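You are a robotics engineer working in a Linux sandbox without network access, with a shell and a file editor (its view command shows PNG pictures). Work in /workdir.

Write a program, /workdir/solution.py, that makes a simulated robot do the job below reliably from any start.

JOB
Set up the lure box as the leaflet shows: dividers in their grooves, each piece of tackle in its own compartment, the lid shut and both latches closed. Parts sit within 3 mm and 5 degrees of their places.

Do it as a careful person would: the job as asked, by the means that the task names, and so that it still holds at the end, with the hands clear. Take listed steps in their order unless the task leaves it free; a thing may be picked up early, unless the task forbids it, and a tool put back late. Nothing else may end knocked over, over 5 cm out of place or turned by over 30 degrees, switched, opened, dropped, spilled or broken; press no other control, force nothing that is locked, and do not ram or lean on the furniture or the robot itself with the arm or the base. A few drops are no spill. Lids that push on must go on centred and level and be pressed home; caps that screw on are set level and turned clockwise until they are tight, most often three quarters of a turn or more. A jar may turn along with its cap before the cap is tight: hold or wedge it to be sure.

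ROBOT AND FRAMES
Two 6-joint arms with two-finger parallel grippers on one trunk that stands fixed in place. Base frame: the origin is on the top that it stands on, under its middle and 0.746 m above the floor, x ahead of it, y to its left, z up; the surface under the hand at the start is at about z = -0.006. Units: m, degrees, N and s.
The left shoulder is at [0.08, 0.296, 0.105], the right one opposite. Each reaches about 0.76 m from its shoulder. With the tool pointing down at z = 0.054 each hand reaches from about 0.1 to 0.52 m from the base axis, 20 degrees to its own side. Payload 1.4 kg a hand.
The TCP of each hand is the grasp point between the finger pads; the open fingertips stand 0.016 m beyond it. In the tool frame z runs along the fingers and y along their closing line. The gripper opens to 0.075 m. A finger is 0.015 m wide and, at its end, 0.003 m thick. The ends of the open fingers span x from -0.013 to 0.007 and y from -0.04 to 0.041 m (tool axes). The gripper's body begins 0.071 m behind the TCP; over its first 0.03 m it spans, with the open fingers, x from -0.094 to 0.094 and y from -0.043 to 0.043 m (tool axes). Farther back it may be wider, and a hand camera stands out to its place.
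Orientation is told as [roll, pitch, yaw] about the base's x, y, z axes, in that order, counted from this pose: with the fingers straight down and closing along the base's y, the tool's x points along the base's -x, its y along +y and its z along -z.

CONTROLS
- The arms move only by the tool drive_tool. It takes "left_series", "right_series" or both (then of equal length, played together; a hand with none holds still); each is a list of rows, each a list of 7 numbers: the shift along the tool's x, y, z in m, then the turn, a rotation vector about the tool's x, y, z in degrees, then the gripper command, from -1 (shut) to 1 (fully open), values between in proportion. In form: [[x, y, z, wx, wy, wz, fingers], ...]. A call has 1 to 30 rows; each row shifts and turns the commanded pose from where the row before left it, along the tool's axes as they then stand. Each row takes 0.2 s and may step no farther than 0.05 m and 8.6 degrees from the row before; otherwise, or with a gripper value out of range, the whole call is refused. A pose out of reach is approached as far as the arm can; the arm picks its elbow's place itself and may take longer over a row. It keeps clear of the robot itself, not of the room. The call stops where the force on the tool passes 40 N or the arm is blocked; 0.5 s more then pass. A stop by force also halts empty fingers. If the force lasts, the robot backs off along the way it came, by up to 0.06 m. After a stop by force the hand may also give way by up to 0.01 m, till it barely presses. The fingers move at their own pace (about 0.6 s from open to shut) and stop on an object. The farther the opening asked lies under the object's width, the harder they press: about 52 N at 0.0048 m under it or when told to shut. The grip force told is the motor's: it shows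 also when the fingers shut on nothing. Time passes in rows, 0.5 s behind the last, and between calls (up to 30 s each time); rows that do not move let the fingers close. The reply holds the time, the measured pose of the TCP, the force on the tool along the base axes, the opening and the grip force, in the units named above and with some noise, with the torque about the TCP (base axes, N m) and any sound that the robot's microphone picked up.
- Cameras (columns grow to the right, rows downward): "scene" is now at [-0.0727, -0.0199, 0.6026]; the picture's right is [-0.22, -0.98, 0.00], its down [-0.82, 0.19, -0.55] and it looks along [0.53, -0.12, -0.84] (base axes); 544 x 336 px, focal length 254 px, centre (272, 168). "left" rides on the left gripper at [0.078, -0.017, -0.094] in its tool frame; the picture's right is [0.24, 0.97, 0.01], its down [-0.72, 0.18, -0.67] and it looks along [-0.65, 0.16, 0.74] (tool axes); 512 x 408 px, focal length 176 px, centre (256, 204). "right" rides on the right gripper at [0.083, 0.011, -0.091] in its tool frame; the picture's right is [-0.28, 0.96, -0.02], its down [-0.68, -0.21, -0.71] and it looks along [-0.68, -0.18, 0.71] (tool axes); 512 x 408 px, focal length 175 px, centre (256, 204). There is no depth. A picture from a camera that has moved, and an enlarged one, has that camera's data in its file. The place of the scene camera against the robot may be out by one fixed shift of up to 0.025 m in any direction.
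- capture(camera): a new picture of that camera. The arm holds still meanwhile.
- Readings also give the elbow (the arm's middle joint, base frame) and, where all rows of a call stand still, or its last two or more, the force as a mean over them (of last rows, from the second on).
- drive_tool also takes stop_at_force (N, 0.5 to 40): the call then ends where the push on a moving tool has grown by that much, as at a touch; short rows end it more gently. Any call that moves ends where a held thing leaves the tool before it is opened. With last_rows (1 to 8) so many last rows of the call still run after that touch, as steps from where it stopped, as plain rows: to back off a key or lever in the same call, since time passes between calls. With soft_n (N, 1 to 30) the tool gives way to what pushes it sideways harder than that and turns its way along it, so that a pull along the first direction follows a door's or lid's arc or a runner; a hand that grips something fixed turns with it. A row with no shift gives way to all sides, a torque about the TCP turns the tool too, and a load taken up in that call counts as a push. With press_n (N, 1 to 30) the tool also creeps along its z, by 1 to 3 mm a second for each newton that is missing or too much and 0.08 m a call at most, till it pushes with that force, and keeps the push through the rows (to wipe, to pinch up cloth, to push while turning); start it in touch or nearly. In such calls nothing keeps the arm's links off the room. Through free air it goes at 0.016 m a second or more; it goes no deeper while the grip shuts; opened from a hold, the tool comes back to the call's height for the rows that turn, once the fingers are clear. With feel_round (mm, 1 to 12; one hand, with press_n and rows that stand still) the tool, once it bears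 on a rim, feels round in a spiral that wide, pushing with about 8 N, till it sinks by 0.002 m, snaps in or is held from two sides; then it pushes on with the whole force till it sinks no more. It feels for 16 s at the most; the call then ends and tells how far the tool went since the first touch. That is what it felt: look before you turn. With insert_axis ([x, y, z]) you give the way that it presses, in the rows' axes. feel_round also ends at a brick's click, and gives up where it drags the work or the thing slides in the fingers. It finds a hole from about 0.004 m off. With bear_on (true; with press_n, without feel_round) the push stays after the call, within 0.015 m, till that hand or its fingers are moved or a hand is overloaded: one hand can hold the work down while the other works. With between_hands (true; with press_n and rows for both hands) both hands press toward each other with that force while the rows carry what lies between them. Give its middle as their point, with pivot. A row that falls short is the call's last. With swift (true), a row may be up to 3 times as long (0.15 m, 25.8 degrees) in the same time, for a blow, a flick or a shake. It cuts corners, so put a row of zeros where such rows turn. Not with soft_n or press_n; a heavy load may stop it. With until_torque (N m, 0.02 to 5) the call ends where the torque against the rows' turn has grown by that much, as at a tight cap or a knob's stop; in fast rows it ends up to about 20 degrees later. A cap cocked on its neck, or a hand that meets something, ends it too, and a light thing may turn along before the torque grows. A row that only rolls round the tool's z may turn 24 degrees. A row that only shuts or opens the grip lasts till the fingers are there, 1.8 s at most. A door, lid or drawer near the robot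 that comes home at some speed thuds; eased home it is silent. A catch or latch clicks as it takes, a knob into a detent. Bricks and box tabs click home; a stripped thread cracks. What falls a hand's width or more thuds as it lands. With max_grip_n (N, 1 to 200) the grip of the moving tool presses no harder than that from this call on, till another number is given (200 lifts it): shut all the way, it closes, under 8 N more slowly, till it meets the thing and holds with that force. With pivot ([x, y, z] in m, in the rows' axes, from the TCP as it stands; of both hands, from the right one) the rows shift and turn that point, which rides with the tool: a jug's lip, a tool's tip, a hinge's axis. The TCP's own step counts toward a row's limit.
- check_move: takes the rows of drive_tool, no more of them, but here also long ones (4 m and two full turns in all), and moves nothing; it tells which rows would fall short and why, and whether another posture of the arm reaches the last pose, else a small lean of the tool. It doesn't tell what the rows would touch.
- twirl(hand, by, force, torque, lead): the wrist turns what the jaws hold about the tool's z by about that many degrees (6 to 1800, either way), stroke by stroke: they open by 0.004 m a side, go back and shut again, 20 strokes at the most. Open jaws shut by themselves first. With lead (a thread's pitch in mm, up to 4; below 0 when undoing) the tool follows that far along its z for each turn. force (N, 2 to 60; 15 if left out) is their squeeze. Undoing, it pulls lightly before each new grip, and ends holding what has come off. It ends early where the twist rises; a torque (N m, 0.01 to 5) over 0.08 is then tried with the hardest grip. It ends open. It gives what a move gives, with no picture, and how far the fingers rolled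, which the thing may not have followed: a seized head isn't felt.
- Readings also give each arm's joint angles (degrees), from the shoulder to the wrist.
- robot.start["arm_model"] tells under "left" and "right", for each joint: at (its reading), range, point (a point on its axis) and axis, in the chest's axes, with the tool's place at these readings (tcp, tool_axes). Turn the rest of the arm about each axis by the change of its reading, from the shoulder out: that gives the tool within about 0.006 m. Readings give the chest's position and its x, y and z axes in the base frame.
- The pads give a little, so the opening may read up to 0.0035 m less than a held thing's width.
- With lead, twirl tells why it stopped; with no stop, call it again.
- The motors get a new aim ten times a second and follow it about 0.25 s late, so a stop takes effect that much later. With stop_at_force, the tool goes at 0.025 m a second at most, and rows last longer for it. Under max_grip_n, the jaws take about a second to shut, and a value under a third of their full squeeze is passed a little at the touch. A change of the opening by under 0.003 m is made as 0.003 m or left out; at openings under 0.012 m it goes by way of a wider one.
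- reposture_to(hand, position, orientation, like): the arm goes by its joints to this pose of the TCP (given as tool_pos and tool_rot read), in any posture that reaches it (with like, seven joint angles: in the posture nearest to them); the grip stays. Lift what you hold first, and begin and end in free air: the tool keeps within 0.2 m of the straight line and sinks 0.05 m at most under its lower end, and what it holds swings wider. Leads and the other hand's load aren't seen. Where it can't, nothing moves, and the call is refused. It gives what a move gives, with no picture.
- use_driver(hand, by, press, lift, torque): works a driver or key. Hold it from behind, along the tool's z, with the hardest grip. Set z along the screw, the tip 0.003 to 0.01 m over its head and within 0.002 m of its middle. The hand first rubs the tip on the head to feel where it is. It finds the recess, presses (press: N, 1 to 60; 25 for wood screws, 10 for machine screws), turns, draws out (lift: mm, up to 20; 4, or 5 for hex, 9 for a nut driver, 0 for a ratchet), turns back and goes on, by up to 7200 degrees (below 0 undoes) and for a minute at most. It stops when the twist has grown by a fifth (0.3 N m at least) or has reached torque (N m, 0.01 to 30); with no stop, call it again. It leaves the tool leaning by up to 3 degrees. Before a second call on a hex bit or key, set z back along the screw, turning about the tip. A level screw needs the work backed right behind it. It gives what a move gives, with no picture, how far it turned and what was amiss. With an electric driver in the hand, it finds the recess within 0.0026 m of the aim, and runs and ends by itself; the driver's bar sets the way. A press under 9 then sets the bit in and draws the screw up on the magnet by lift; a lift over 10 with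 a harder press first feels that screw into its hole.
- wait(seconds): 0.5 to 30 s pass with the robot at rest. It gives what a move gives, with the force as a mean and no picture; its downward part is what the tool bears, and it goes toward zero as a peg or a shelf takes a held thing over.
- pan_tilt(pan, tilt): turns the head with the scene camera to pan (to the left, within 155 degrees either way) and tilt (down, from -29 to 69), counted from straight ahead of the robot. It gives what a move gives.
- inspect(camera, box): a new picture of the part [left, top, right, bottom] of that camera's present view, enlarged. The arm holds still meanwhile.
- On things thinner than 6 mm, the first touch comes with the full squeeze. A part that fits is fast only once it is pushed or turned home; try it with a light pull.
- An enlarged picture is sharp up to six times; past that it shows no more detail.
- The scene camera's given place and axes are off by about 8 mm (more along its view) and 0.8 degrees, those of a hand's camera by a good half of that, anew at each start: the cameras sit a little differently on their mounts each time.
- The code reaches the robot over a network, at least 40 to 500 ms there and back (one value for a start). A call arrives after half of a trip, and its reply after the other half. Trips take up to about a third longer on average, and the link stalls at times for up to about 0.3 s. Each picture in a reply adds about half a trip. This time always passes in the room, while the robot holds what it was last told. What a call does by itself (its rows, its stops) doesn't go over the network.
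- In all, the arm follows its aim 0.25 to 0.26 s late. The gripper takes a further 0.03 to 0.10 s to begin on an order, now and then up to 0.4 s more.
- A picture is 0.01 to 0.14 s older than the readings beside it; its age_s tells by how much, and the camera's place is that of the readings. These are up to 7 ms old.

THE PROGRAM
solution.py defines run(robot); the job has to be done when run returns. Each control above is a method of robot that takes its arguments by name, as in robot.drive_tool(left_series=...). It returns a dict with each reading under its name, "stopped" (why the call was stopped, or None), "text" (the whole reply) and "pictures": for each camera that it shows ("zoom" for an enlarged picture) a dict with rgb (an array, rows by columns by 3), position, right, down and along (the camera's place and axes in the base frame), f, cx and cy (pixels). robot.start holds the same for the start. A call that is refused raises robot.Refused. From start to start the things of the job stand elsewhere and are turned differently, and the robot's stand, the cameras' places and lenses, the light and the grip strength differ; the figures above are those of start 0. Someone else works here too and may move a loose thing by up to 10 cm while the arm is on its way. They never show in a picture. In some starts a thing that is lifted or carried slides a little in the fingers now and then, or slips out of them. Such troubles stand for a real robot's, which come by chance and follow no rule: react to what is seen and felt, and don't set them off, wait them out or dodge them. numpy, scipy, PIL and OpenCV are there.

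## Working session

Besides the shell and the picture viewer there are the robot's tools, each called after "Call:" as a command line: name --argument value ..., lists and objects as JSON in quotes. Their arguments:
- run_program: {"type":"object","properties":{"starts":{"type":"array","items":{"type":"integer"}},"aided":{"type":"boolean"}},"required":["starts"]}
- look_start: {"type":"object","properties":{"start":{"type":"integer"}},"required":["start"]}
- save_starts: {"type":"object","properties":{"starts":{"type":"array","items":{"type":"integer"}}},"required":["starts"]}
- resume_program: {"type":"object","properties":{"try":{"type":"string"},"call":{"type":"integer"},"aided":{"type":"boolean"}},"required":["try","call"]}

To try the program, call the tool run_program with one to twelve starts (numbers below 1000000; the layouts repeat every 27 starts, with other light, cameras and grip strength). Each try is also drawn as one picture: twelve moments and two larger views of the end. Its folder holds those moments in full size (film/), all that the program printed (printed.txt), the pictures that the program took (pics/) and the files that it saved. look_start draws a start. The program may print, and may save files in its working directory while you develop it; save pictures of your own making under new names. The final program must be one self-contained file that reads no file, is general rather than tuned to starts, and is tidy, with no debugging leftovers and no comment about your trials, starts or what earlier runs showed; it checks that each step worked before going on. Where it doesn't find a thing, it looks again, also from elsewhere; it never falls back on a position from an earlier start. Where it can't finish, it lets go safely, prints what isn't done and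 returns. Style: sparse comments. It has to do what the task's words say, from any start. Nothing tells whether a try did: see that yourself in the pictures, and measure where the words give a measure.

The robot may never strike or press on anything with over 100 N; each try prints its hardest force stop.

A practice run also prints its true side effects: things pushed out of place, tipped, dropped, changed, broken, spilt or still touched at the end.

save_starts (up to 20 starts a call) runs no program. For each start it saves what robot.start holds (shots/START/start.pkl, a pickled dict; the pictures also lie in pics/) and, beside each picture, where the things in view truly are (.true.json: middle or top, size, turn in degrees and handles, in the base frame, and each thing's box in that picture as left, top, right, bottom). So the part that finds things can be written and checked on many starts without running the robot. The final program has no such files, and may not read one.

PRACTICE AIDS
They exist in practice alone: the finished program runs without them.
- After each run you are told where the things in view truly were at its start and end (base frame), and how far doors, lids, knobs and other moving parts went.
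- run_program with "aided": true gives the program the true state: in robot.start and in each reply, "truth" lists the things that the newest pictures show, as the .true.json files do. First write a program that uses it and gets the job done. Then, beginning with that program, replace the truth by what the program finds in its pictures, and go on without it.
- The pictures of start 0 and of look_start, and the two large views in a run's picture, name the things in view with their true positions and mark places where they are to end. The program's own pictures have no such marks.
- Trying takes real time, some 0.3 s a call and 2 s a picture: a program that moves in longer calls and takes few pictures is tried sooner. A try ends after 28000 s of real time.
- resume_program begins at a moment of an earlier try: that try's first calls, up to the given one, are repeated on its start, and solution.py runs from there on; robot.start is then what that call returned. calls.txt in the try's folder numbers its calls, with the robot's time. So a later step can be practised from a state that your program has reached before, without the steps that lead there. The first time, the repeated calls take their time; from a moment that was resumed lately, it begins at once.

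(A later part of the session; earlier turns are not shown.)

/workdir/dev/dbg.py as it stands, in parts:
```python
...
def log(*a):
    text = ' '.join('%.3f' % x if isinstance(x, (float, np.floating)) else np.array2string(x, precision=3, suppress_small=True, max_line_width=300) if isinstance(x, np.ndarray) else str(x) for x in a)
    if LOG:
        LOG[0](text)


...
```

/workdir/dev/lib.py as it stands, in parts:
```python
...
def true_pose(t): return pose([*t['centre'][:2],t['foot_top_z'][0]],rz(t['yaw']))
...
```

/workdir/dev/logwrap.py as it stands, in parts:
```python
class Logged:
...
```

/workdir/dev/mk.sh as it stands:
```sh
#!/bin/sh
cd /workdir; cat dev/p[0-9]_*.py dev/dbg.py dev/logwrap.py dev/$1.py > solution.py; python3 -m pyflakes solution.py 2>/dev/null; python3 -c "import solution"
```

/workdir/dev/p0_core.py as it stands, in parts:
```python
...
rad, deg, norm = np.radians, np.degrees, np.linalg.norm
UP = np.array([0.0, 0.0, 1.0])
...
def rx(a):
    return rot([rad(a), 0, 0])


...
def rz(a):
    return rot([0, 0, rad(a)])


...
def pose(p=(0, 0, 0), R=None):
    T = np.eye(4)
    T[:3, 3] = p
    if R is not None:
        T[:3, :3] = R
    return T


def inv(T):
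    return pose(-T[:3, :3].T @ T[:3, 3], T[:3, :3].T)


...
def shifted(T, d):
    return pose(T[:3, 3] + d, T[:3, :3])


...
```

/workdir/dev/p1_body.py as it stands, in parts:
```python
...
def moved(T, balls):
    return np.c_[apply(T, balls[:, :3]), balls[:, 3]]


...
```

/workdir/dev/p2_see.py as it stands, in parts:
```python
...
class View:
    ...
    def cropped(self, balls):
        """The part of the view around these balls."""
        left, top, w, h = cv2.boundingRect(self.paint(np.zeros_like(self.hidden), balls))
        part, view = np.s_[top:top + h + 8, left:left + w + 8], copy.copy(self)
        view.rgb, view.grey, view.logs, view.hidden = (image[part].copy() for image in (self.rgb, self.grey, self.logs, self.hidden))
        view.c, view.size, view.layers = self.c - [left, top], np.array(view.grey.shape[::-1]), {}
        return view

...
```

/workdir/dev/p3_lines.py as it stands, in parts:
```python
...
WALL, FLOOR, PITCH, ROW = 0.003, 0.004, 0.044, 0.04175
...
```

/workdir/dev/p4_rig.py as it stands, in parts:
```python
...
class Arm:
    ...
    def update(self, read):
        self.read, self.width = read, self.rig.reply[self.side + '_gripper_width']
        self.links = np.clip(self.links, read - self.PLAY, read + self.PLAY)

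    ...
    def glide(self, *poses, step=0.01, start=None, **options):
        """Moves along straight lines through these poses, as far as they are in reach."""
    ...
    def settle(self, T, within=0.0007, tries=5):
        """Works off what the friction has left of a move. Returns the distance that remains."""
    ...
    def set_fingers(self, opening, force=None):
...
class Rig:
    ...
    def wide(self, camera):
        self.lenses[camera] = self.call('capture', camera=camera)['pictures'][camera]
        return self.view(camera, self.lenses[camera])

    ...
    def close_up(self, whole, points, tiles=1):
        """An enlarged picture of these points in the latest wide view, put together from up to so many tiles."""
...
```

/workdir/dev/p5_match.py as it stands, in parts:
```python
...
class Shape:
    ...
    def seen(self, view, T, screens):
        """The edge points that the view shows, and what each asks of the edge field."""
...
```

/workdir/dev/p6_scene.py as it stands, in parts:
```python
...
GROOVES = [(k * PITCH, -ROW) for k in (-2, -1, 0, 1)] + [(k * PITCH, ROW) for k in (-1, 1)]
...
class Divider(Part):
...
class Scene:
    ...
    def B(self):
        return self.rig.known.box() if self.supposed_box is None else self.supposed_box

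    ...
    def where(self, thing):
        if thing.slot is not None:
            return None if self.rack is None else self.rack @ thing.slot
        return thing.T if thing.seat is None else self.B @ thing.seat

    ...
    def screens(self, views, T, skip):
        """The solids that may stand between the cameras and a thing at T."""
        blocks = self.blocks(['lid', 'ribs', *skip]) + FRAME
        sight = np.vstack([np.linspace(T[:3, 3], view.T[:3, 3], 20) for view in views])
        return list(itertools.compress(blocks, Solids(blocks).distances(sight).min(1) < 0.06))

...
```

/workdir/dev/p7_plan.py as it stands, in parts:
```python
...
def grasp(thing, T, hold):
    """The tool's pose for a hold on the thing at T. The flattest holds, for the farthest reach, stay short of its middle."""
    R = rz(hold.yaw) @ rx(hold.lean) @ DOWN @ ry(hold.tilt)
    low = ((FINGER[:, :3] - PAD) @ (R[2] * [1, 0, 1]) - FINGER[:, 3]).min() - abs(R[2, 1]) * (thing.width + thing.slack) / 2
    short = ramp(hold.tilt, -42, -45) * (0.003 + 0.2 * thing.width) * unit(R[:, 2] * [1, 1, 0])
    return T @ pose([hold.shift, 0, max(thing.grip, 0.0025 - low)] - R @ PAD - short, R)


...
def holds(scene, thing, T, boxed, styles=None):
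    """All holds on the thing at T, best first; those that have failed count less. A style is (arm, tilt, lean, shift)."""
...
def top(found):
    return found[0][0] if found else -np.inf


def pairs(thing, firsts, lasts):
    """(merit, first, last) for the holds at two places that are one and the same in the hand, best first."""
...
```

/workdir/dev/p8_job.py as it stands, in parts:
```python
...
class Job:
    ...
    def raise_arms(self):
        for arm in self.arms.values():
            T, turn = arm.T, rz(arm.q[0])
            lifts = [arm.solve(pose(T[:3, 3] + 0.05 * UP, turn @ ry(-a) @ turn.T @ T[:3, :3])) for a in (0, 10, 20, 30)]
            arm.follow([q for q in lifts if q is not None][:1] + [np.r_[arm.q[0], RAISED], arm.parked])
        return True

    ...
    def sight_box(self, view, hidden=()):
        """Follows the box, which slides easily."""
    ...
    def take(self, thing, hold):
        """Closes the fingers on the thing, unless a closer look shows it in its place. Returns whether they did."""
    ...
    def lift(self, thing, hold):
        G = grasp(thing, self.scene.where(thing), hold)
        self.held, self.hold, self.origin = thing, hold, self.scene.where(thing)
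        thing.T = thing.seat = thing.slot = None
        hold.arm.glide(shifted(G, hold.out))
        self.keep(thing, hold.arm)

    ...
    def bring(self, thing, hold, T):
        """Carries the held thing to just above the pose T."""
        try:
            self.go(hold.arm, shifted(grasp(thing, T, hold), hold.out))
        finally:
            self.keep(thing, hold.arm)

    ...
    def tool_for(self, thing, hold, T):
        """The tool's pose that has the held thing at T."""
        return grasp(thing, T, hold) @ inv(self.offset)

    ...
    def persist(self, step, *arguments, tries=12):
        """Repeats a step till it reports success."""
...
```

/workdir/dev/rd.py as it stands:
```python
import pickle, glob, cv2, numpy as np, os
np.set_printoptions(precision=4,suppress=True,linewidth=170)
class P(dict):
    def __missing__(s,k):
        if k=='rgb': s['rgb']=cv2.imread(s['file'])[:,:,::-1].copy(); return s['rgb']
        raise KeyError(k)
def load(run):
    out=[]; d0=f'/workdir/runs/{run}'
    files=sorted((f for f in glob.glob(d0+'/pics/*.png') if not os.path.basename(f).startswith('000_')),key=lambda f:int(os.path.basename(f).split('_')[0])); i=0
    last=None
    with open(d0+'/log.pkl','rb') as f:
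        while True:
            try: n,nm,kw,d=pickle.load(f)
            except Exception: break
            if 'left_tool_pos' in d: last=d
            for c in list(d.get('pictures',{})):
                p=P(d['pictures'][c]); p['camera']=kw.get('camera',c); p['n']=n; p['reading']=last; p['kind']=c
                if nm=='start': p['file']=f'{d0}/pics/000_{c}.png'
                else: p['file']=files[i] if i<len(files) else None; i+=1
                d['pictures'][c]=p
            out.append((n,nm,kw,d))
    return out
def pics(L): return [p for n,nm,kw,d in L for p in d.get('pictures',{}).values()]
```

View /tmp/a.png

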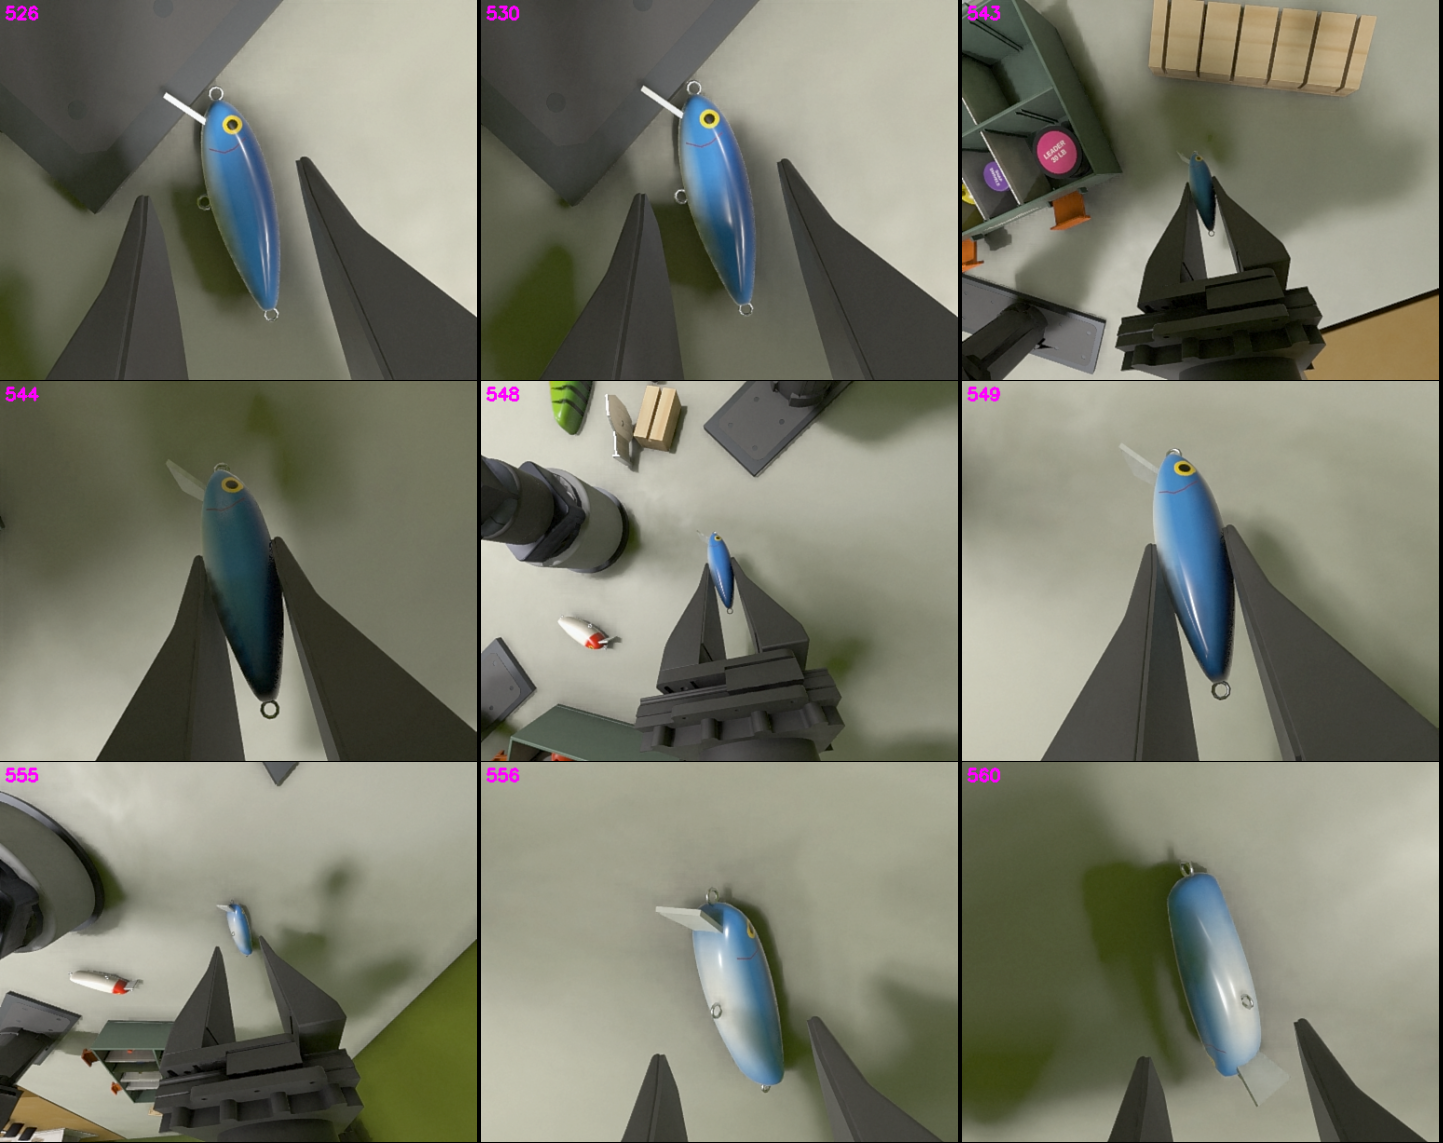

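```bash
cd /workdir/dev; python3 - <<'E'
from rd import *
L=[e for e in load('046_start435') if not e[1].startswith('note:')]
for i in range(547,554):
    n,nm,k,d=L[i]; print(i,nm,d.get('right_tool_pos'),d.get('right_tool_rot'),d.get('right_wrist_force'),d.get('right_gripper_width'), np.round(np.sum(k.get('right_series',[[0]]),0),4), len(k.get('right_series',[])))
E
sed -n 1,135p p7_plan.py; sed -n '/def find_tackle/,/def fit_rolled/p;/def fit_held/,$p' p6_scene.py
```

```text
547 drive_tool [0.157, 0.0975, 0.0644] [2.8, 40.0, -27.5] [-3.5, -4.6, -1.4] 0.0182 [ 0.  0.  0.  0.  0.  0. -2.] 2
548 capture None None None None [0] 0
549 inspect None None None None [0] 0
550 drive_tool [0.1604, 0.0972, 0.0244] [4.0, 41.3, -26.9] [-0.1, 0.1, 4.5] 0.0179 [ -0.0429  -0.0054   0.0353  -0.61    -0.03    -0.18   -20.    ] 20
551 drive_tool [0.1606, 0.0977, 0.0205] [4.1, 41.3, -26.9] [0.1, 0.8, 3.6] 0.0259 [ 0.      0.      0.      0.      0.      0.     -0.3067] 1
552 drive_tool [0.1605, 0.0963, 0.0605] [3.7, 41.3, -27.2] [-1.4, 0.8, -4.0] 0.0259 [ 0.0427  0.0112 -0.0485 -2.23    0.76   -1.87   -3.3733] 11
553 check_move None None None None [  0.0129   0.0017   0.001    0.85   -41.3      1.43    -1.08  ] 9


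# ---------------------------------------------------------------- choosing grasps

PAD = np.array([-0.001, 0.0, TIP - 0.005])
TILTS = (0, -8, -15, -22, -30, -36, -42, -43.5, -45, -48, -51, 10, 20, 30, 40)
Hold = namedtuple('Hold', 'merit arm tilt lean shift yaw out')


def leeway(way):
    """The degrees by which these joint settings stay off the joints' limits and off the stretched elbow."""
    return np.minimum(np.array(way) - Q_LOW - [0, 0, 19, 0, 0, 0], Q_HIGH - way).min()


def grasp(thing, T, hold):
    """The tool's pose for a hold on the thing at T. The flattest holds, for the farthest reach, stay short of its middle."""
    R = rz(hold.yaw) @ rx(hold.lean) @ DOWN @ ry(hold.tilt)
    low = ((FINGER[:, :3] - PAD) @ (R[2] * [1, 0, 1]) - FINGER[:, 3]).min() - abs(R[2, 1]) * (thing.width + thing.slack) / 2
    short = ramp(hold.tilt, -42, -45) * (0.003 + 0.2 * thing.width) * unit(R[:, 2] * [1, 1, 0])
    return T @ pose([hold.shift, 0, max(thing.grip, 0.0025 - low)] - R @ PAD - short, R)


def offset_in(tool, G):
    """How far a thing sits off its hold when the fingers close at tool instead of G; they centre it on their line."""
    miss = inv(tool) @ G
    return pose(miss[:3, 3] * [1, 0, 1], rot(rotvec(miss[:3, :3]) * [0, 1, 0]))


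def rated(thing, T, hold, space, boxed):
    """The hold with its merit (about the clearance in mm) and its way out, or None where it is impossible."""
    G, best = grasp(thing, T, hold), None
    q = hold.arm.solve(G, 2)
    room, own = (-1, -1) if q is None else space.gaps(q)
    if T[2, 2] < 0.96:
        room = min(room, 3 * ((moved(G, space.hand) @ [0, 0, 1, -1]).min() - apply(T, thing.grip * UP)[2] + thing.grip - 0.002))
    if min(room, own) < -0.001:
        return None
    ways = [0.035 * UP] if isinstance(thing, Divider) and not boxed else [0.05 * UP, 0.045 * unit(UP - 2 * G[:3, 2]) + 0.007 * UP][:2 - boxed]
    for out in ways:
        above = hold.arm.solve(shifted(G, out), 2)
        if above is not None:
            least, own_least = np.minimum((room, own), space.gaps(above))
            limit = min(leeway([q, above]), 10)
            awkward = 0.03 * abs(hold.tilt) + 0.15 * abs(hold.lean) + 300 * abs(hold.shift) + 2 * ramp(hold.tilt, -42, -45)
            merit = (1000 * min(3 * least + 0.004 if boxed else least, 0.012, own_least / 2, 0.0015 * limit) +
                     0.2 * limit - awkward - ramp(q[2], 48, 28))
            if min(least, own_least) > -0.001 and (best is None or merit > best.merit + 0.5):
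                best = hold._replace(merit=merit, out=out)
    return best


def grip_space(scene, thing, arm, boxed):
    """The free space for a hand at the thing. Nothing else may come between the fingers with a piece of tackle."""
    width = min(OPEN, thing.width + (0.006 if boxed else thing.slack))
    span = beads(*([PAD[0], side * (width / 2 - 0.003), PAD[2], 0.003] for side in (-1, 1)), 11) if thing in scene.tackle else None
    return scene.space(arm, width, span, [thing], dip=0.02, planning=True)


def much_alike(a, b):
    return a.arm is b.arm and abs(a.tilt - b.tilt) < 10 and abs(wrap(a.yaw - b.yaw)) < 20


def holds(scene, thing, T, boxed, styles=None):
    """All holds on the thing at T, best first; those that have failed count less. A style is (arm, tilt, lean, shift)."""
    styles = styles or list(itertools.product(scene.rig.able, TILTS, thing.leans, thing.shifts[:1 if boxed else None]))
    spaces = {arm: grip_space(scene, thing, arm, boxed) for arm in {style[0] for style in styles}}
    found = [rated(thing, T, Hold(0, *style, yaw, None), spaces[style[0]], boxed) for style in styles for yaw in thing.yaws]
    found = [hold._replace(merit=hold.merit - 1.5 * sum(much_alike(hold, other) for other in thing.failed)) for hold in found if hold]
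    return sorted(found, key=lambda hold: -hold.merit)


def styles_of(found, count):
    """The best few styles of each arm among these holds."""
    styles = list(dict.fromkeys(hold[1:5] for hold in found))
    return [s for k, s in enumerate(styles) if sum(better[0] is s[0] for better in styles[:k]) < count]


def top(found):
    return found[0][0] if found else -np.inf


def pairs(thing, firsts, lasts):
    """(merit, first, last) for the holds at two places that are one and the same in the hand, best first."""
    def kind(hold):
        return hold[1:5 if thing.alike else 6]

    best = {kind(hold): hold for hold in reversed(lasts)}
    found = [(a, best[kind(a)]) for a in firsts if kind(a) in best]
    return sorted([(min(a.merit, b.merit) + 0.1 * (a.merit + b.merit) - 3 * (not a.arm.calibrated), a, b) for a, b in found],
                  key=lambda leg: -leg[0])


def stopover(scene, thing, firsts, lasts, spots):
    """A place on the table where the thing can be taken anew: (merit, the legs that lead there, its pose)."""
    styles, (P, room), best = [styles_of(firsts, 4), styles_of(lasts, 3)], spots, (-np.inf, [], None)
    if not (firsts and lasts):
        return best
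    start = firsts[0].arm.T if scene.where(thing) is None else scene.where(thing)
    cost = 0.08 * (norm(P - start[:3, 3], axis=1) + norm(P - scene.B[:3, 3], axis=1)) - np.minimum(room, 0.11)
    for hold in (max(found, key=lambda hold: hold.merit + 3 * hold.arm.calibrated) for found in (firsts, lasts)):
        cost += 4 * (norm(P[:, :2] - ARM_BASE[hold.arm.side][:2], axis=1) - 0.33 + 0.003 * hold.tilt) ** 2
    for k in range(min(len(P), 70)):
        p = P[np.argmin(cost)]
        cost += 0.1 * np.exp(-(norm(P - p, axis=1) / 0.025) ** 2)
        for yaw in [0] if thing.alike else range(0, 360, 30):
            S = pose(p, rz(yaw))
            there = pairs(thing, firsts, holds(scene, thing, S, False, styles[0]))
            onward = there and pairs(thing, holds(scene, thing, S, False, styles[1]), lasts)
            if onward:
                merits = top(there), top(onward)
                best = max(best, (0.9 * min(merits) + 0.1 * max(merits), there, S), key=lambda found: found[0])
        if best[0] > min(top(firsts), top(lasts)) - 0.2 * k:
            break
    return best


# ---------------------------------------------------------------- sliding the box or the rack

Slide = namedtuple('Slide', 'merit goal handle hold in_the_way')


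def poses_around(T, reach, step, turns):
    """Poses near T, each with the length of the way there."""
    steps = np.arange(-reach, reach + 1e-6, step)
    return [(np.hypot(x, y) + 0.002 * abs(a), nudged(T, [x, y, 0, 0, 0, rad(a)])) for x in steps for y in steps for a in turns]


def best_slide(scene, body, goals, worth, view, movable):
    """The best slide of a body to one of the goals (cost, pose); worth(scene) rates the outcome, up to 10.

    Only the movable tackle may be in its way.
    """
    start, outline = scene.pose_of(body), OUTLINES[body]
    loose = [t for t in scene.dividers + scene.tackle if t.T is not None]
    solids = Solids([t.solid(t.T) for t in loose] + scene.supposing(body, pose(9 * UP)).blocks(loose) + FRAME)
    def find_tackle(self, thing, views, centre, reach, least=0.0):
        """Looks for one piece of tackle on the table. Returns whether it was found."""
        others = [t.solid(t.T) for t in self.tackle if t is not thing and t.T is not None]
        views = [self.mask(view, others) for view in views]
        starts = seeds(views, thing.mark, self.z + thing.level, lambda P: norm(P - centre, axis=1) < reach)
        fits = [(None, 0.0)]
        while len(fits) < 4 and fits[-1][1] < thing.good:
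            T, score = spot(views, thing.score, starts, self.z, thing.turns, 0.03, thing.anchor, 0.004)
            if score < (0.15 if isinstance(thing, Bobber) and views[0].camera != 'scene' else 0.5):
                break
            starts = starts[norm(starts - apply(T, [*thing.anchor, thing.level]), axis=1) > 0.015]
            ray = gap(shifted(T, thing.level * UP), views[0].T)[:3]
            raised = shifted(T, ray * RACK[2] / ray[2])
            fits.append(self.fit_lying(thing, views, raised if self.on_rack(raised) and self.on_rack(T, 0.4 * thing.width) else T))
            log('found', thing.name, fits[-1][0][:3, 3], yaw_of(fits[-1][0]), score, fits[-1][1])
        T, quality = best_fit(fits)
        if quality < max(least, thing.fair):
            return False
        thing.T = T
        return True

    def find_in_box(self, thing, view):
        """The likeliest pose of a piece of tackle in the box."""
        others = [t.solid(self.where(t)) for t in self.tackle if t is not thing and t.seat is not None]
        starts = seeds([view.without(others)], thing.mark, self.z + FLOOR + thing.level,
                       lambda P: (np.abs(apply(inv(self.B), P)) < BOX - 0.008).all(1), 12)
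        guesses = [pose(p, self.B[:3, :3] @ rz(yaw)) @ pose(-np.r_[thing.anchor, 0])
                   for p in starts for yaw in range(0, 360, 360 if thing.alike else 30)]
        return best_fit(self.fit_lying(thing, [view], T) for T in [self.B @ thing.place] + guesses)[0]

    def fit_lying(self, thing, views, T):
        """Fits a piece of tackle that lies near T, either way round. From near by, a bobber may be seen to have rolled."""
        middle, sigma = thing.grip * UP, [0.003, 0.0035, 0.0002, 0, 0, 0.1 * (not thing.alike)]
        ground = FLOOR if self.in_box(T) else RACK[2] * self.on_rack(T)
        level = pose([*apply(T, middle)[:2], self.z + ground], rz(yaw_of(T if T[2, 2] > 0.9999 else self.B)))
        fits = [self.outline(thing, views, level @ pose(R=rz(turn)), sigma) for turn in (0, 180)[:2 - thing.alike]]
        if isinstance(thing, Bobber) and norm(gap(T, views[0].T)[:3]) < 0.36:
            return self.fit_rolled(thing, views, fits[0][0], T[:3, :3]) or fits[0]
        return best_fit(fits)

    def fit_rolled(self, bobber, views, T, before):
    def fit_held(self, thing, views, T, pads):
        """Fits a thing that is held near T. It may have slid or turned between the pads."""
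        spin, turn = pose(), np.array([0, 0, 0, 0, 0.05, 0])
        if isinstance(thing, Divider):
            sigma, turn = [0.0006, 0.004, 0.002, 0.03, 0.012, 0.01], np.roll(turn, -1)
        elif isinstance(thing, Bait):
            sigma = [0.002, 0.002, 0.0015, 0, 0.05, 0.05]
        else:
            sigma, spin = [0.0025, 0.0015, 0.0018, 0, 0, 0], pose(R=rz(yaw_of(inv(T) @ pads)))

        def fit(slip, doubt, odds):
            S, quality = self.outline(thing, views, pads @ slip @ inv(pads) @ T @ spin, doubt)
            return quality - odds - 18 * norm(apply(S, thing.grip * UP) - apply(T, thing.grip * UP)), S @ inv(spin), quality

        plain, others = fit(pose(), sigma, 0), []
        if plain[2] < 0.46:
            others += [fit(pose(p), sigma, 0.02) for p in lattice(np.linspace(-0.012, 0.012, 5), [0], [-0.007, 0, 0.007])]
        if plain[2] < 0.4 and not isinstance(thing, Bobber):
            others += [fit(pose(R=ry(a)), sigma + turn, 0.05 + abs(a) / 1000) for a in (-36, -24, -12, 12, 24, 36)]
        return max([plain] + [other for other in others if other[2] > 0.22 + thing.good / 2], key=lambda found: found[0])[1:]

    def fit_depth(self, thing, view, T, quality):
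        """At a flat angle, a thing's size tells its distance better than the table's height does."""
        ray = unit(apply(T, thing.grip * UP) - view.T[:3, 3])
        fits = [self.outline(thing, [view], shifted(T, s * ray), [0.003, 0.003, 0.002, 0, 0, 0])
                for s in np.linspace(-0.024, 0.024, 7) if ray[2] > -0.63 and thing.alike]
        return best_fit([(T, quality + 0.05)] + fits)[0]

    def outline(self, thing, views, T, sigma):
        return match(views, [(shape, pose()) for shape in thing.shapes], T, sigma, self.screens(views, T, [thing]), thing.grip * UP)

    def refresh(self, view, but=None):
        """Notes the tackle that has been moved, as far as this view tells."""
        for thing in self.tackle:
            if thing is not but and thing.T is not None:
                before, middle = thing.T, apply(thing.T, thing.grip * UP)
                score = thing.score(lambda name, points, unseen=0.0: gather([view], name, apply(before, points)[None], unseen))
                if score[0] < 0.4 and self.find_tackle(thing, [view], middle, 0.13) and norm(apply(thing.T, thing.grip * UP) - middle) < 0.015:
                    thing.T = before

    def free_spots(self, view, reserved=()):
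        """Bare places on the table, each with its distance to the nearest thing."""
        P = lattice(np.arange(0.1, 0.6, 0.02), np.arange(-0.7, 0.4, 0.02), [self.z])
        patch = np.vstack([ring(0.02, 0, 6), ring(0.04, 0), ring(0.055, 0, 24)])
        bare = gather([self.mask(view)], 'plain', P[:, None] + patch).min(1) > 0.3
        box = block(self.B, BOX * [-1, -1, 0], BOX + [0, 0.11, 0])
        room = Solids(self.blocks() + FRAME + self.avoided + [box, *reserved]).distances(P).min(0)
        return P[bare & (room > 0.05)], room[bare & (room > 0.05)]

    def sight_latch(self, x, view):
        """Measures a latch's angle by its orange outline."""
        orange, scores = (layer(view, 'orange') - 0.4) * (view.hidden == 0), []
        for angle in range(int(LATCH_OPEN) + 1):
            mask, T = np.zeros_like(view.hidden), latch_frame(self.B, x, angle)
            for lo, hi in (([-0.018, -0.0035, 0.002], [0.018, -0.0005, 0.03]), ([-0.018, -0.009, 0.0275], [0.018, 0.0065, 0.031])):
                view.paint(mask, corners(block(T, lo, hi)))
            scores.append(orange[mask > 0].sum() / (np.count_nonzero(mask) + 50))
        log('latch', x, np.argmax(scores), max(scores))
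        if max(scores) > 0.1:
            self.latches[x] = float(np.argmax(scores))
        return max(scores) > 0.1
```

```bash
cd /workdir/dev; cat dbg.py r14.py tip.sh logwrap.py; python3 - <<'E'
import json,glob
T=json.load(open(sorted(glob.glob('/workdir/shots/5/pics/*scene.true.json'))[0]))
T=T if isinstance(T,list) else T.get('things',T)
print([t for t in T if 'crank' in t['name']][:1])
E
cat /tmp/snap.log
```

```text
MM = np.array([1e3] * 3 + [57.3] * 3)
LOG = []


def local(A, B):
    D = inv(A) @ B
    return (np.r_[D[:3, 3], rotvec(D[:3, :3])] * MM).round(1)


def log(*a):
    text = ' '.join('%.3f' % x if isinstance(x, (float, np.floating)) else np.array2string(x, precision=3, suppress_small=True, max_line_width=300) if isinstance(x, np.ndarray) else str(x) for x in a)
    if LOG:
        LOG[0](text)


def true_pose(t):
    return pose([*t['centre'][:2], t['foot_top_z'][0]], rz(t['yaw']))


def check(job, thing, T):
    """estimate minus truth, in the box's axes"""
    TT = getattr(job.rig.robot, 'seen_truth', None)
    if not isinstance(TT, dict) or 'box' not in TT:
        return ''
    word = thing.name.split()[-1]
    Bt = true_pose(TT['box']) @ pose([0, 0.0035, 0])
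    B = job.scene.B
    c = apply(T, [0, 0, getattr(thing, 'height', 0.039) / 2])
    e = [(((c - B[:3, 3]) - (t['centre'] - Bt[:3, 3])) @ B[:3, :3] * 1e3, t) for t in TT['now'] if t['name'].endswith(word)]
    if not e:
        return 'truth: none'
    e, t = min(e, key=lambda a: norm(a[0]))
    return 'est-truth %s yaw %.1f tilt %s' % (e.round(1), wrap(yaw_of(T) - t['yaw'], 180 if thing.alike else 360) if word in ('divider', 'crankbait') else 0, t.get('tilt'))


JOB = []


def run(robot):
    robot = Logged(robot) if type(robot).__name__!='Replay' else robot
    job = Job(robot); sc = job.scene; JOB.append(job)
    job.raise_arms(); job.persist(job.survey); rng = np.random.default_rng(int(abs(sc.B[0, 3]) * 1e6))
    for g in GROOVES:
        d = Divider(0); d.slot = None; d.seat = d.place = pose([*g, FLOOR]); sc.dividers.append(d)
    for th in (sc.tackle[0], sc.tackle[2]):
        try:
            log('== tip', th.name)
            P, room = sc.free_spots(job.look_over()); P = P[np.argsort(abs(norm(P - th.T[:3, 3], axis=1) - 0.075))]
            for _ in range(4):
                firsts = holds(sc, th, th.T, False, [(job.arms['right'], t, 0, 0) for t in (40, -42)]); T0 = th.T; legs = None
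                for p in P[:200] if firsts else []:
                    S = pose(p + th.grip * UP + (0.002 if th.mark == 'red' else 0.035) * UP, rz(rng.uniform(0, 360)) @ ry(82 if th.mark == 'red' else 97)) @ pose(-th.grip * UP)
                    legs = pairs(th, firsts, holds(sc, th, S, False, styles_of(firsts, 4)) if th.mark == 'red' else high(job, th, S, firsts))
                    if top(legs) > 2: break
                if not legs: print('cannot tip', th.name); break
                try: job.move_on(th, legs, S); th.T = T0; break
                except Trouble as e: log('TROUBLE', e)
            job.park(); log('== stow', th.name)
            if legs: job.persist(job.stow, th); print(th.name, check(job, th, sc.where(th)))
        except Trouble as e: log('FAILED', e); print('FAILED', th.name, e)
        if job.held: break


def high(job, th, S, firsts):
    arm = job.arms['right']; sp = grip_space(job.scene, th, arm, False); out = []
    for st in styles_of(firsts, 4):
        for yaw in (0, 180):
            h = Hold(10, *st, yaw, 0.04 * UP); qs = [arm.solve(shifted(grasp(th, S, h), z * UP), 4) for z in (0, 0.04)]
            if all(q is not None and min(sp.gaps(q)) > 0.001 for q in qs): out.append(h)
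    return out
for r in /workdir/runs/$1_*; do echo "## $r"; sed -n '/== stow/,/== tip/p' $r/out.txt | grep "== stow\|take\|TROUB\|held\|seat\|FAIL" | awk '/==/{printf "\n%s: ",$5;next} /TROUBLE.*not where/{printf "T ";next} /TROUB|FAIL/{printf "[%s] ",$0;next} {printf "%s%s:%s ",substr($3,1,1),$1,$NF}'; echo; done


class Logged:
    def __init__(self, robot):
        import pickle
        self._r, self.start, self.Refused, self.n = robot, robot.start, robot.Refused, 0
        self._f = open('log.pkl', 'wb'); self._p = pickle; self.seen_truth = {}; self.t = 0
        self._put('start', {}, robot.start)
        out = open('out.txt', 'w')
        LOG[:] = [lambda text: (out.write('%d %.0f %s\n' % (self.n, self.t, text)), out.flush())]

    def _put(self, name, kw, r):
        d = dict(r); self.last_text = r.get('text', '')
        self.t = d.get('time_s', self.t)
        if d.get('truth') and d.get('pictures'):
            self.seen_truth['now'] = (d['truth'] if name == 'capture' and self.moved else d['truth'] + self.seen_truth.get('now', []))
            self.moved = False
            for t in d['truth']:
                if t['name'] == 'lure box': self.seen_truth['box'] = t
        if name == 'drive_tool': self.moved = True
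        if d.get('heard'): log('HEARD', d['heard'])
        if d.get('stopped'): log('STOPPED', d['stopped'])
        d['pictures'] = {k: {a: b for a, b in v.items() if a != 'rgb'} for k, v in r.get('pictures', {}).items()}
        self._p.dump((self.n, name, kw, d), self._f); self._f.flush()

    def note(self, name, **kw):
        self._p.dump((self.n, 'note:' + name, kw, {}), self._f); self._f.flush()

    def __getattr__(self, name):
        def call(**kw):
            self.n += 1
            r = getattr(self._r, name)(**kw)
            self._put(name, kw, r)
            return r
        return call
[{'name': 'small crankbait', 'centre': [0.006, 0.134, 0.007], 'size': [0.069, 0.024, 0.018], 'yaw': -82.0, 'tilt': 0, 'foot_top_z': [-0.002, 0.016], 'box': [201, 234, 232, 247]}]
```

```bash
cd /workdir/dev; cat > r15.py <<'E'


JOB = []


def run(robot):
    robot = Logged(robot) if type(robot).__name__!='Replay' else robot
    import pickle
    job = Job(robot); sc = job.scene; JOB.append(job); rig = job.rig
    job.raise_arms(); job.persist(job.survey); seed = int(abs(sc.B[0, 3]) * 1e6); rng = np.random.default_rng(seed)
    for g in GROOVES:
        d = Divider(0); d.slot = None; d.seat = d.place = pose([*g, FLOOR]); sc.dividers.append(d)
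    store, state = [], {}

    def truth_of(T):
        TT = robot.seen_truth; off = sc.B[:3, 3] - (true_pose(TT['box']) @ pose([0, 0.0035, 0]))[:3, 3]
        t = min((t for t in TT['now'] if t['name'] == 'small crankbait'), key=lambda t: norm((t['centre'] + off - T[:3, 3])[:2]))
        return t, t['centre'] + off

    def keep(kind, th, T, views):
        t, c = truth_of(T); vs = []
        for v in views:
            k = v.cropped(np.array([[*c, .065]]))
            vs.append(dict(rgb=k.rgb.clip(0, 255).round().astype('u1'), f=k.f, cx=k.c[0] + .5, cy=k.c[1] + .5, T=k.T, hidden=k.hidden.copy(), white=k.white))
        store.append(dict(call=robot.n, kind=kind, name=th.name, views=vs, T=T, blocks=sc.screens(views, T, [th] + sc.dividers), B=sc.B, true=c, t=t, **state))
        pickle.dump(store, open('baits.pkl', 'wb')); log(kind, th.name, state, t)
        return t, c

    def sight(th, arm):
        T = sc.where(th); wide = rig.wide(arm.side)
        if th.seat is not None: job.sight_box(wide)
        t, c = keep('seat' if th.seat is not None else 'lying', th, T, [rig.close_up(wide, moved(T, th.balls + [0, 0, 0, 0.02]))])
        yaw = t['yaw']
        S = pose([*c[:2], sc.z + FLOOR * (th.seat is not None)], rz(yaw)) @ pose([0.001, 0.002 * np.cos(rad(t['tilt'])), 0])
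        if th.seat is None: th.T = S
        else: th.seat = inv(sc.B) @ S
        state['from'] = t['tilt']

    job.sight = sight
    for th in sc.tackle[5:]:
        sign = rng.choice([-1, 1]); state.clear(); state.update(sign=sign, step=0, total=0); state['from'] = 0; seen = []
        boxed_from = rng.choice([2, 5, 20])
        for k in range(10):
            try:
                step = sign * rng.uniform(28, 50); T = sc.where(th); boxed = th.seat is not None; to_box = k >= boxed_from
                goal = sc.B @ th.place if to_box else T
                S = goal @ pose(th.grip * UP + 0.001 * UP, rx(step)) @ pose(-th.grip * UP)
                styles = [(a, t, l, 0) for a in rig.able for t in (0, -15, -30, 20) for l in (-23, -15, 15, 23)]
                legs = pairs(th, holds(sc, th, T, boxed, styles), holds(sc, th, S, to_box, styles))
                log('roll', step, top(legs))
                if not legs:
                    if to_box and not boxed: boxed_from = 99; continue
                    break
                _, a, b = legs[0]
                job.take(th, a); seen.append(state['from']); job.lift(th, a); job.bring(th, b, S)
                arm = a.arm; before = arm.T @ job.offset @ inv(grasp(th, pose(), b))
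                state.update(step=step, total=state['total'] + step)
                P = job.tool_for(th, b, S); arm.glide(shifted(P, 0.01 * UP), P, step=0.005); arm.settle(P, 0.001, 2)
                job.held = None; arm.set_fingers(th.width + 0.012); arm.glide(shifted(arm.T, b.out), rest=2)
                if to_box: th.seat = th.place
                else: th.T = goal
                sight(th, arm)
            except Trouble as e: log('TROUBLE', e)
            if job.held: return
        print(th.name, sign, seen)
E
./mk.sh r15; cat /tmp/snap.log
```

```text
(no output)
```

Call:
run_program --starts '[427,428,431,434]' --aided true

```text
start 427: the program ran to its end; ended at 407 s after 258 calls; force stops 0; side effects: none; picture: runs/047_start427/film.png
truly, at the start (base frame, m): lure box middle [0.263, -0.281, 0.014], turned -178.0 degrees; divider middle [0.151, -0.514, 0.017], turned -95.0 degrees; divider middle [0.148, -0.548, 0.017], turned -95.0 degrees; divider middle [0.146, -0.582, 0.017], turned -95.0 degrees; divider middle [0.143, -0.616, 0.017], turned -95.0 degrees; divider middle [0.14, -0.65, 0.017], turned -95.0 degrees; divider middle [0.137, -0.684, 0.017], turned -95.0 degrees; round bobber middle [0.419, -0.395, 0.009], turned 93.0 degrees; split shot tub middle [0.459, -0.322, 0.006], turned -150.0 degrees; round bobber middle [0.359, -0.674, 0.009], turned -2.0 degrees; swivel tub middle [0.4, -0.456, 0.006], turned -127.0 degrees; leader spool middle [0.415, 0.024, 0.001], turned -170.0 degrees; small crankbait middle [0.308, -0.007, 0.001], turned -41.0 degrees; small crankbait middle [0.436, -0.133, 0.001], turned 79.0 degrees; small crankbait middle [0.225, -0.094, 0.001], turned -36.0 degrees; lead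 weight middle [0.369, 0.275, 0.003], turned -41.0 degrees
truly, at the end (base frame, m): lure box middle [0.263, -0.281, 0.014], turned -178.0 degrees; divider middle [0.151, -0.514, 0.017], turned -95.0 degrees; divider middle [0.148, -0.548, 0.017], turned -95.0 degrees; divider middle [0.143, -0.616, 0.017], turned -95.0 degrees; round bobber middle [0.419, -0.395, 0.009], turned 93.0 degrees; split shot tub middle [0.459, -0.322, 0.006], turned -150.0 degrees; round bobber middle [0.359, -0.674, 0.009], turned -2.0 degrees; swivel tub middle [0.4, -0.456, 0.006], turned -127.0 degrees; leader spool middle [0.415, 0.024, 0.001], turned -170.0 degrees; small crankbait middle [0.311, 0.0, 0.002], turned -41.0 degrees; small crankbait middle [0.429, -0.13, 0.001], turned 82.0 degrees; small crankbait middle [0.209, -0.122, 0.002], turned -17.0 degrees; right lure box latch middle [0.185, -0.181, 0.02], turned to 70.0 degrees (shut 0.0, open 70.0); left lure box latch middle [0.335, -0.176, 0.02], turned to 70.0 degrees (shut 0.0, open 70.0); diving lip middle [0.31, 0.148, 0.01], turned -89.0 degrees; lure box lid middle [0.268, -0.428, 0.103], turned to 130.0 degrees (shut 0.0, open 130.0)
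truly, parts that move: right lure box latch turns from 0 (shut) to 70 (open) degrees: 70 at the start, 70 to 70 on the way, 70 at the end; left lure box latch turns from 0 (shut) to 70 (open) degrees: 70 at the start, 70 to 70 on the way, 70 at the end; lure box lid turns from 0 (shut) to 130 (open) degrees: 130 at the start, 130 to 130 on the way, 130 at the end
orange crankbait -1 [0]
blue crankbait 1 [0]
white crankbait 1 [0, 90, 90, 129, 155, 98]

start 428: the program ran to its end; ended at 192 s after 125 calls; force stops 0; side effects: none; picture: runs/047_start428/film.png
truly, at the start (base frame, m): lure box middle [0.368, -0.226, 0.019], turned -53.0 degrees; divider middle [0.408, -0.439, 0.022], turned -49.0 degrees; divider middle [0.43, -0.465, 0.022], turned -49.0 degrees; divider middle [0.452, -0.491, 0.022], turned -49.0 degrees; divider middle [0.474, -0.516, 0.022], turned -49.0 degrees; divider middle [0.497, -0.542, 0.022], turned -49.0 degrees; divider middle [0.519, -0.568, 0.022], turned -49.0 degrees; round bobber middle [0.536, -0.616, 0.013], turned 16.0 degrees; split shot tub middle [0.526, -0.396, 0.01], turned -146.0 degrees; round bobber middle [0.63, -0.493, 0.013], turned 139.0 degrees; swivel tub middle [0.584, -0.36, 0.01], turned 9.0 degrees; leader spool middle [0.208, -0.322, 0.005], turned -61.0 degrees; small crankbait middle [0.185, -0.125, 0.005], turned 159.0 degrees; small crankbait middle [0.222, -0.404, 0.005], turned -137.0 degrees; small crankbait middle [0.234, 0.023, 0.005], turned 130.0 degrees; right lure box latch middle [0.332, -0.348, 0.024], turned to 70.0 degrees (shut 0.0, open 70.0)
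truly, at the end (base frame, m): lure box middle [0.368, -0.226, 0.019], turned -53.0 degrees; divider middle [0.408, -0.439, 0.022], turned -49.0 degrees; divider middle [0.43, -0.465, 0.022], turned -49.0 degrees; divider middle [0.452, -0.491, 0.022], turned -49.0 degrees; divider middle [0.474, -0.516, 0.022], turned -49.0 degrees; divider middle [0.497, -0.542, 0.022], turned -49.0 degrees; divider middle [0.519, -0.568, 0.022], turned -49.0 degrees; round bobber middle [0.536, -0.616, 0.013], turned 16.0 degrees; split shot tub middle [0.526, -0.396, 0.01], turned -146.0 degrees; round bobber middle [0.63, -0.493, 0.013], turned 139.0 degrees; swivel tub middle [0.584, -0.36, 0.01], turned 9.0 degrees; leader spool middle [0.208, -0.322, 0.005], turned -61.0 degrees; small crankbait middle [0.185, -0.125, 0.005], turned 159.0 degrees; small crankbait middle [0.226, -0.41, 0.006], turned -135.0 degrees; small crankbait middle [0.228, 0.023, 0.006], turned 131.0 degrees; slotted block middle [0.096, 0.105, 0.005], turned -43.0 degrees
truly, parts that move: right lure box latch turns from 0 (shut) to 70 (open) degrees: 70 at the start, 70 to 70 on the way, 70 at the end; left lure box latch turns from 0 (shut) to 70 (open) degrees: 70 at the start, 70 to 70 on the way, 70 at the end; lure box lid turns from 0 (shut) to 130 (open) degrees: 130 at the start, 130 to 130 on the way, 130 at the end
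orange crankbait 1 []
blue crankbait -1 [0]
white crankbait -1 [0]

start 431: the program ran to its end; ended at 291 s after 207 calls; force stops 0; side effects: none; picture: runs/047_start431/film.png
truly, at the start (base frame, m): lure box middle [0.343, -0.163, 0.016], turned -60.0 degrees; divider middle [0.424, -0.383, 0.019], turned -67.0 degrees; divider middle [0.437, -0.414, 0.019], turned -67.0 degrees; divider middle [0.451, -0.446, 0.019], turned -67.0 degrees; divider middle [0.464, -0.477, 0.019], turned -67.0 degrees; divider middle [0.478, -0.508, 0.019], turned -67.0 degrees; divider middle [0.491, -0.539, 0.019], turned -67.0 degrees; round bobber middle [0.133, -0.371, 0.011], turned -126.0 degrees; split shot tub middle [0.52, -0.324, 0.008], turned -77.0 degrees; round bobber middle [0.629, -0.436, 0.011], turned 57.0 degrees; swivel tub middle [0.55, -0.401, 0.008], turned -74.0 degrees; leader spool middle [0.626, -0.526, 0.003], turned 5.0 degrees; small crankbait middle [0.148, 0.004, 0.003], turned -73.0 degrees; small crankbait middle [0.243, -0.306, 0.003], turned -139.0 degrees; small crankbait middle [0.277, 0.099, 0.003], turned 117.0 degrees; right lure box latch middle [0.292, -0.279, 0.022], turned to 70.0 degrees (shut 0.0, open 70.0)
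truly, at the end (base frame, m): lure box middle [0.343, -0.163, 0.016], turned -60.0 degrees; divider middle [0.424, -0.383, 0.019], turned -67.0 degrees; divider middle [0.437, -0.414, 0.019], turned -67.0 degrees; divider middle [0.451, -0.446, 0.019], turned -67.0 degrees; divider middle [0.464, -0.477, 0.019], turned -67.0 degrees; divider middle [0.478, -0.508, 0.019], turned -67.0 degrees; divider middle [0.491, -0.539, 0.019], turned -67.0 degrees; round bobber middle [0.133, -0.371, 0.011], turned -126.0 degrees; split shot tub middle [0.52, -0.324, 0.008], turned -77.0 degrees; round bobber middle [0.629, -0.436, 0.011], turned 57.0 degrees; swivel tub middle [0.55, -0.401, 0.008], turned -74.0 degrees; leader spool middle [0.626, -0.526, 0.003], turned 5.0 degrees; small crankbait middle [0.141, 0.003, 0.0], turned -67.0 degrees; small crankbait middle [0.243, -0.306, 0.003], turned -139.0 degrees; small crankbait middle [0.273, 0.107, 0.003], turned 117.0 degrees; slotted block middle [0.069, 0.14, 0.003], turned -21.0 degrees
truly, parts that move: right lure box latch turns from 0 (shut) to 70 (open) degrees: 70 at the start, 70 to 70 on the way, 70 at the end; lure box lid turns from 0 (shut) to 130 (open) degrees: 130 at the start, 130 to 130 on the way, 130 at the end; left lure box latch turns from 0 (shut) to 70 (open) degrees: 70 at the start, 70 to 70 on the way, 70 at the end
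orange crankbait 1 [0]
blue crankbait 1 []
white crankbait 1 [0, 90, 90]

start 434: the program ran to its end; ended at 307 s after 204 calls; force stops 0; side effects: none; picture: runs/047_start434/film.png
truly, at the start (base frame, m): lure box middle [0.319, -0.143, 0.022], turned -44.0 degrees; divider middle [0.421, -0.301, 0.025], turned -38.0 degrees; divider middle [0.448, -0.322, 0.025], turned -38.0 degrees; divider middle [0.475, -0.343, 0.025], turned -38.0 degrees; divider middle [0.501, -0.364, 0.025], turned -38.0 degrees; divider middle [0.528, -0.385, 0.025], turned -38.0 degrees; divider middle [0.554, -0.407, 0.025], turned -38.0 degrees; round bobber middle [0.327, -0.357, 0.016], turned 179.0 degrees; split shot tub middle [0.249, -0.25, 0.013], turned 87.0 degrees; round bobber middle [0.416, -0.532, 0.016], turned 133.0 degrees; swivel tub middle [0.114, -0.057, 0.013], turned -123.0 degrees; leader spool middle [0.53, -0.562, 0.008], turned -38.0 degrees; small crankbait middle [0.324, 0.048, 0.008], turned 139.0 degrees; small crankbait middle [0.14, 0.081, 0.008], turned -143.0 degrees; small crankbait middle [0.202, -0.329, 0.008], turned 24.0 degrees; lure box lid middle [0.422, -0.037, 0.11], turned to 130.0 degrees (shut 0.0, open 130.0)
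truly, at the end (base frame, m): lure box middle [0.319, -0.143, 0.022], turned -44.0 degrees; divider middle [0.421, -0.301, 0.025], turned -38.0 degrees; divider middle [0.448, -0.322, 0.025], turned -38.0 degrees; divider middle [0.475, -0.343, 0.025], turned -38.0 degrees; round bobber middle [0.327, -0.357, 0.016], turned 179.0 degrees; split shot tub middle [0.249, -0.25, 0.013], turned 87.0 degrees; round bobber middle [0.416, -0.532, 0.016], turned 133.0 degrees; swivel tub middle [0.114, -0.057, 0.013], turned -123.0 degrees; leader spool middle [0.53, -0.562, 0.008], turned -38.0 degrees; small crankbait middle [0.324, 0.048, 0.008], turned 139.0 degrees; small crankbait middle [0.358, -0.106, 0.013], turned -47.0 degrees; small crankbait middle [0.192, -0.312, 0.009], turned 15.0 degrees; right lure box latch middle [0.301, -0.268, 0.027], turned to 70.0 degrees (shut 0.0, open 70.0); left lure box latch middle [0.194, -0.163, 0.027], turned to 70.0 degrees (shut 0.0, open 70.0); divider block middle [0.487, -0.353, 0.008], turned -38.0 degrees; lure box lid middle [0.422, -0.037, 0.11], turned to 130.0 degrees (shut 0.0, open 130.0)
truly, parts that move: lure box lid turns from 0 (shut) to 130 (open) degrees: 130 at the start, 130 to 130 on the way, 130 at the end; right lure box latch turns from 0 (shut) to 70 (open) degrees: 70 at the start, 70 to 70 on the way, 70 at the end; left lure box latch turns from 0 (shut) to 70 (open) degrees: 70 at the start, 70 to 70 on the way, 70 at the end
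orange crankbait 1 []
blue crankbait -1 [0, 48, 98]
white crankbait -1 [0, 48, 98]
```

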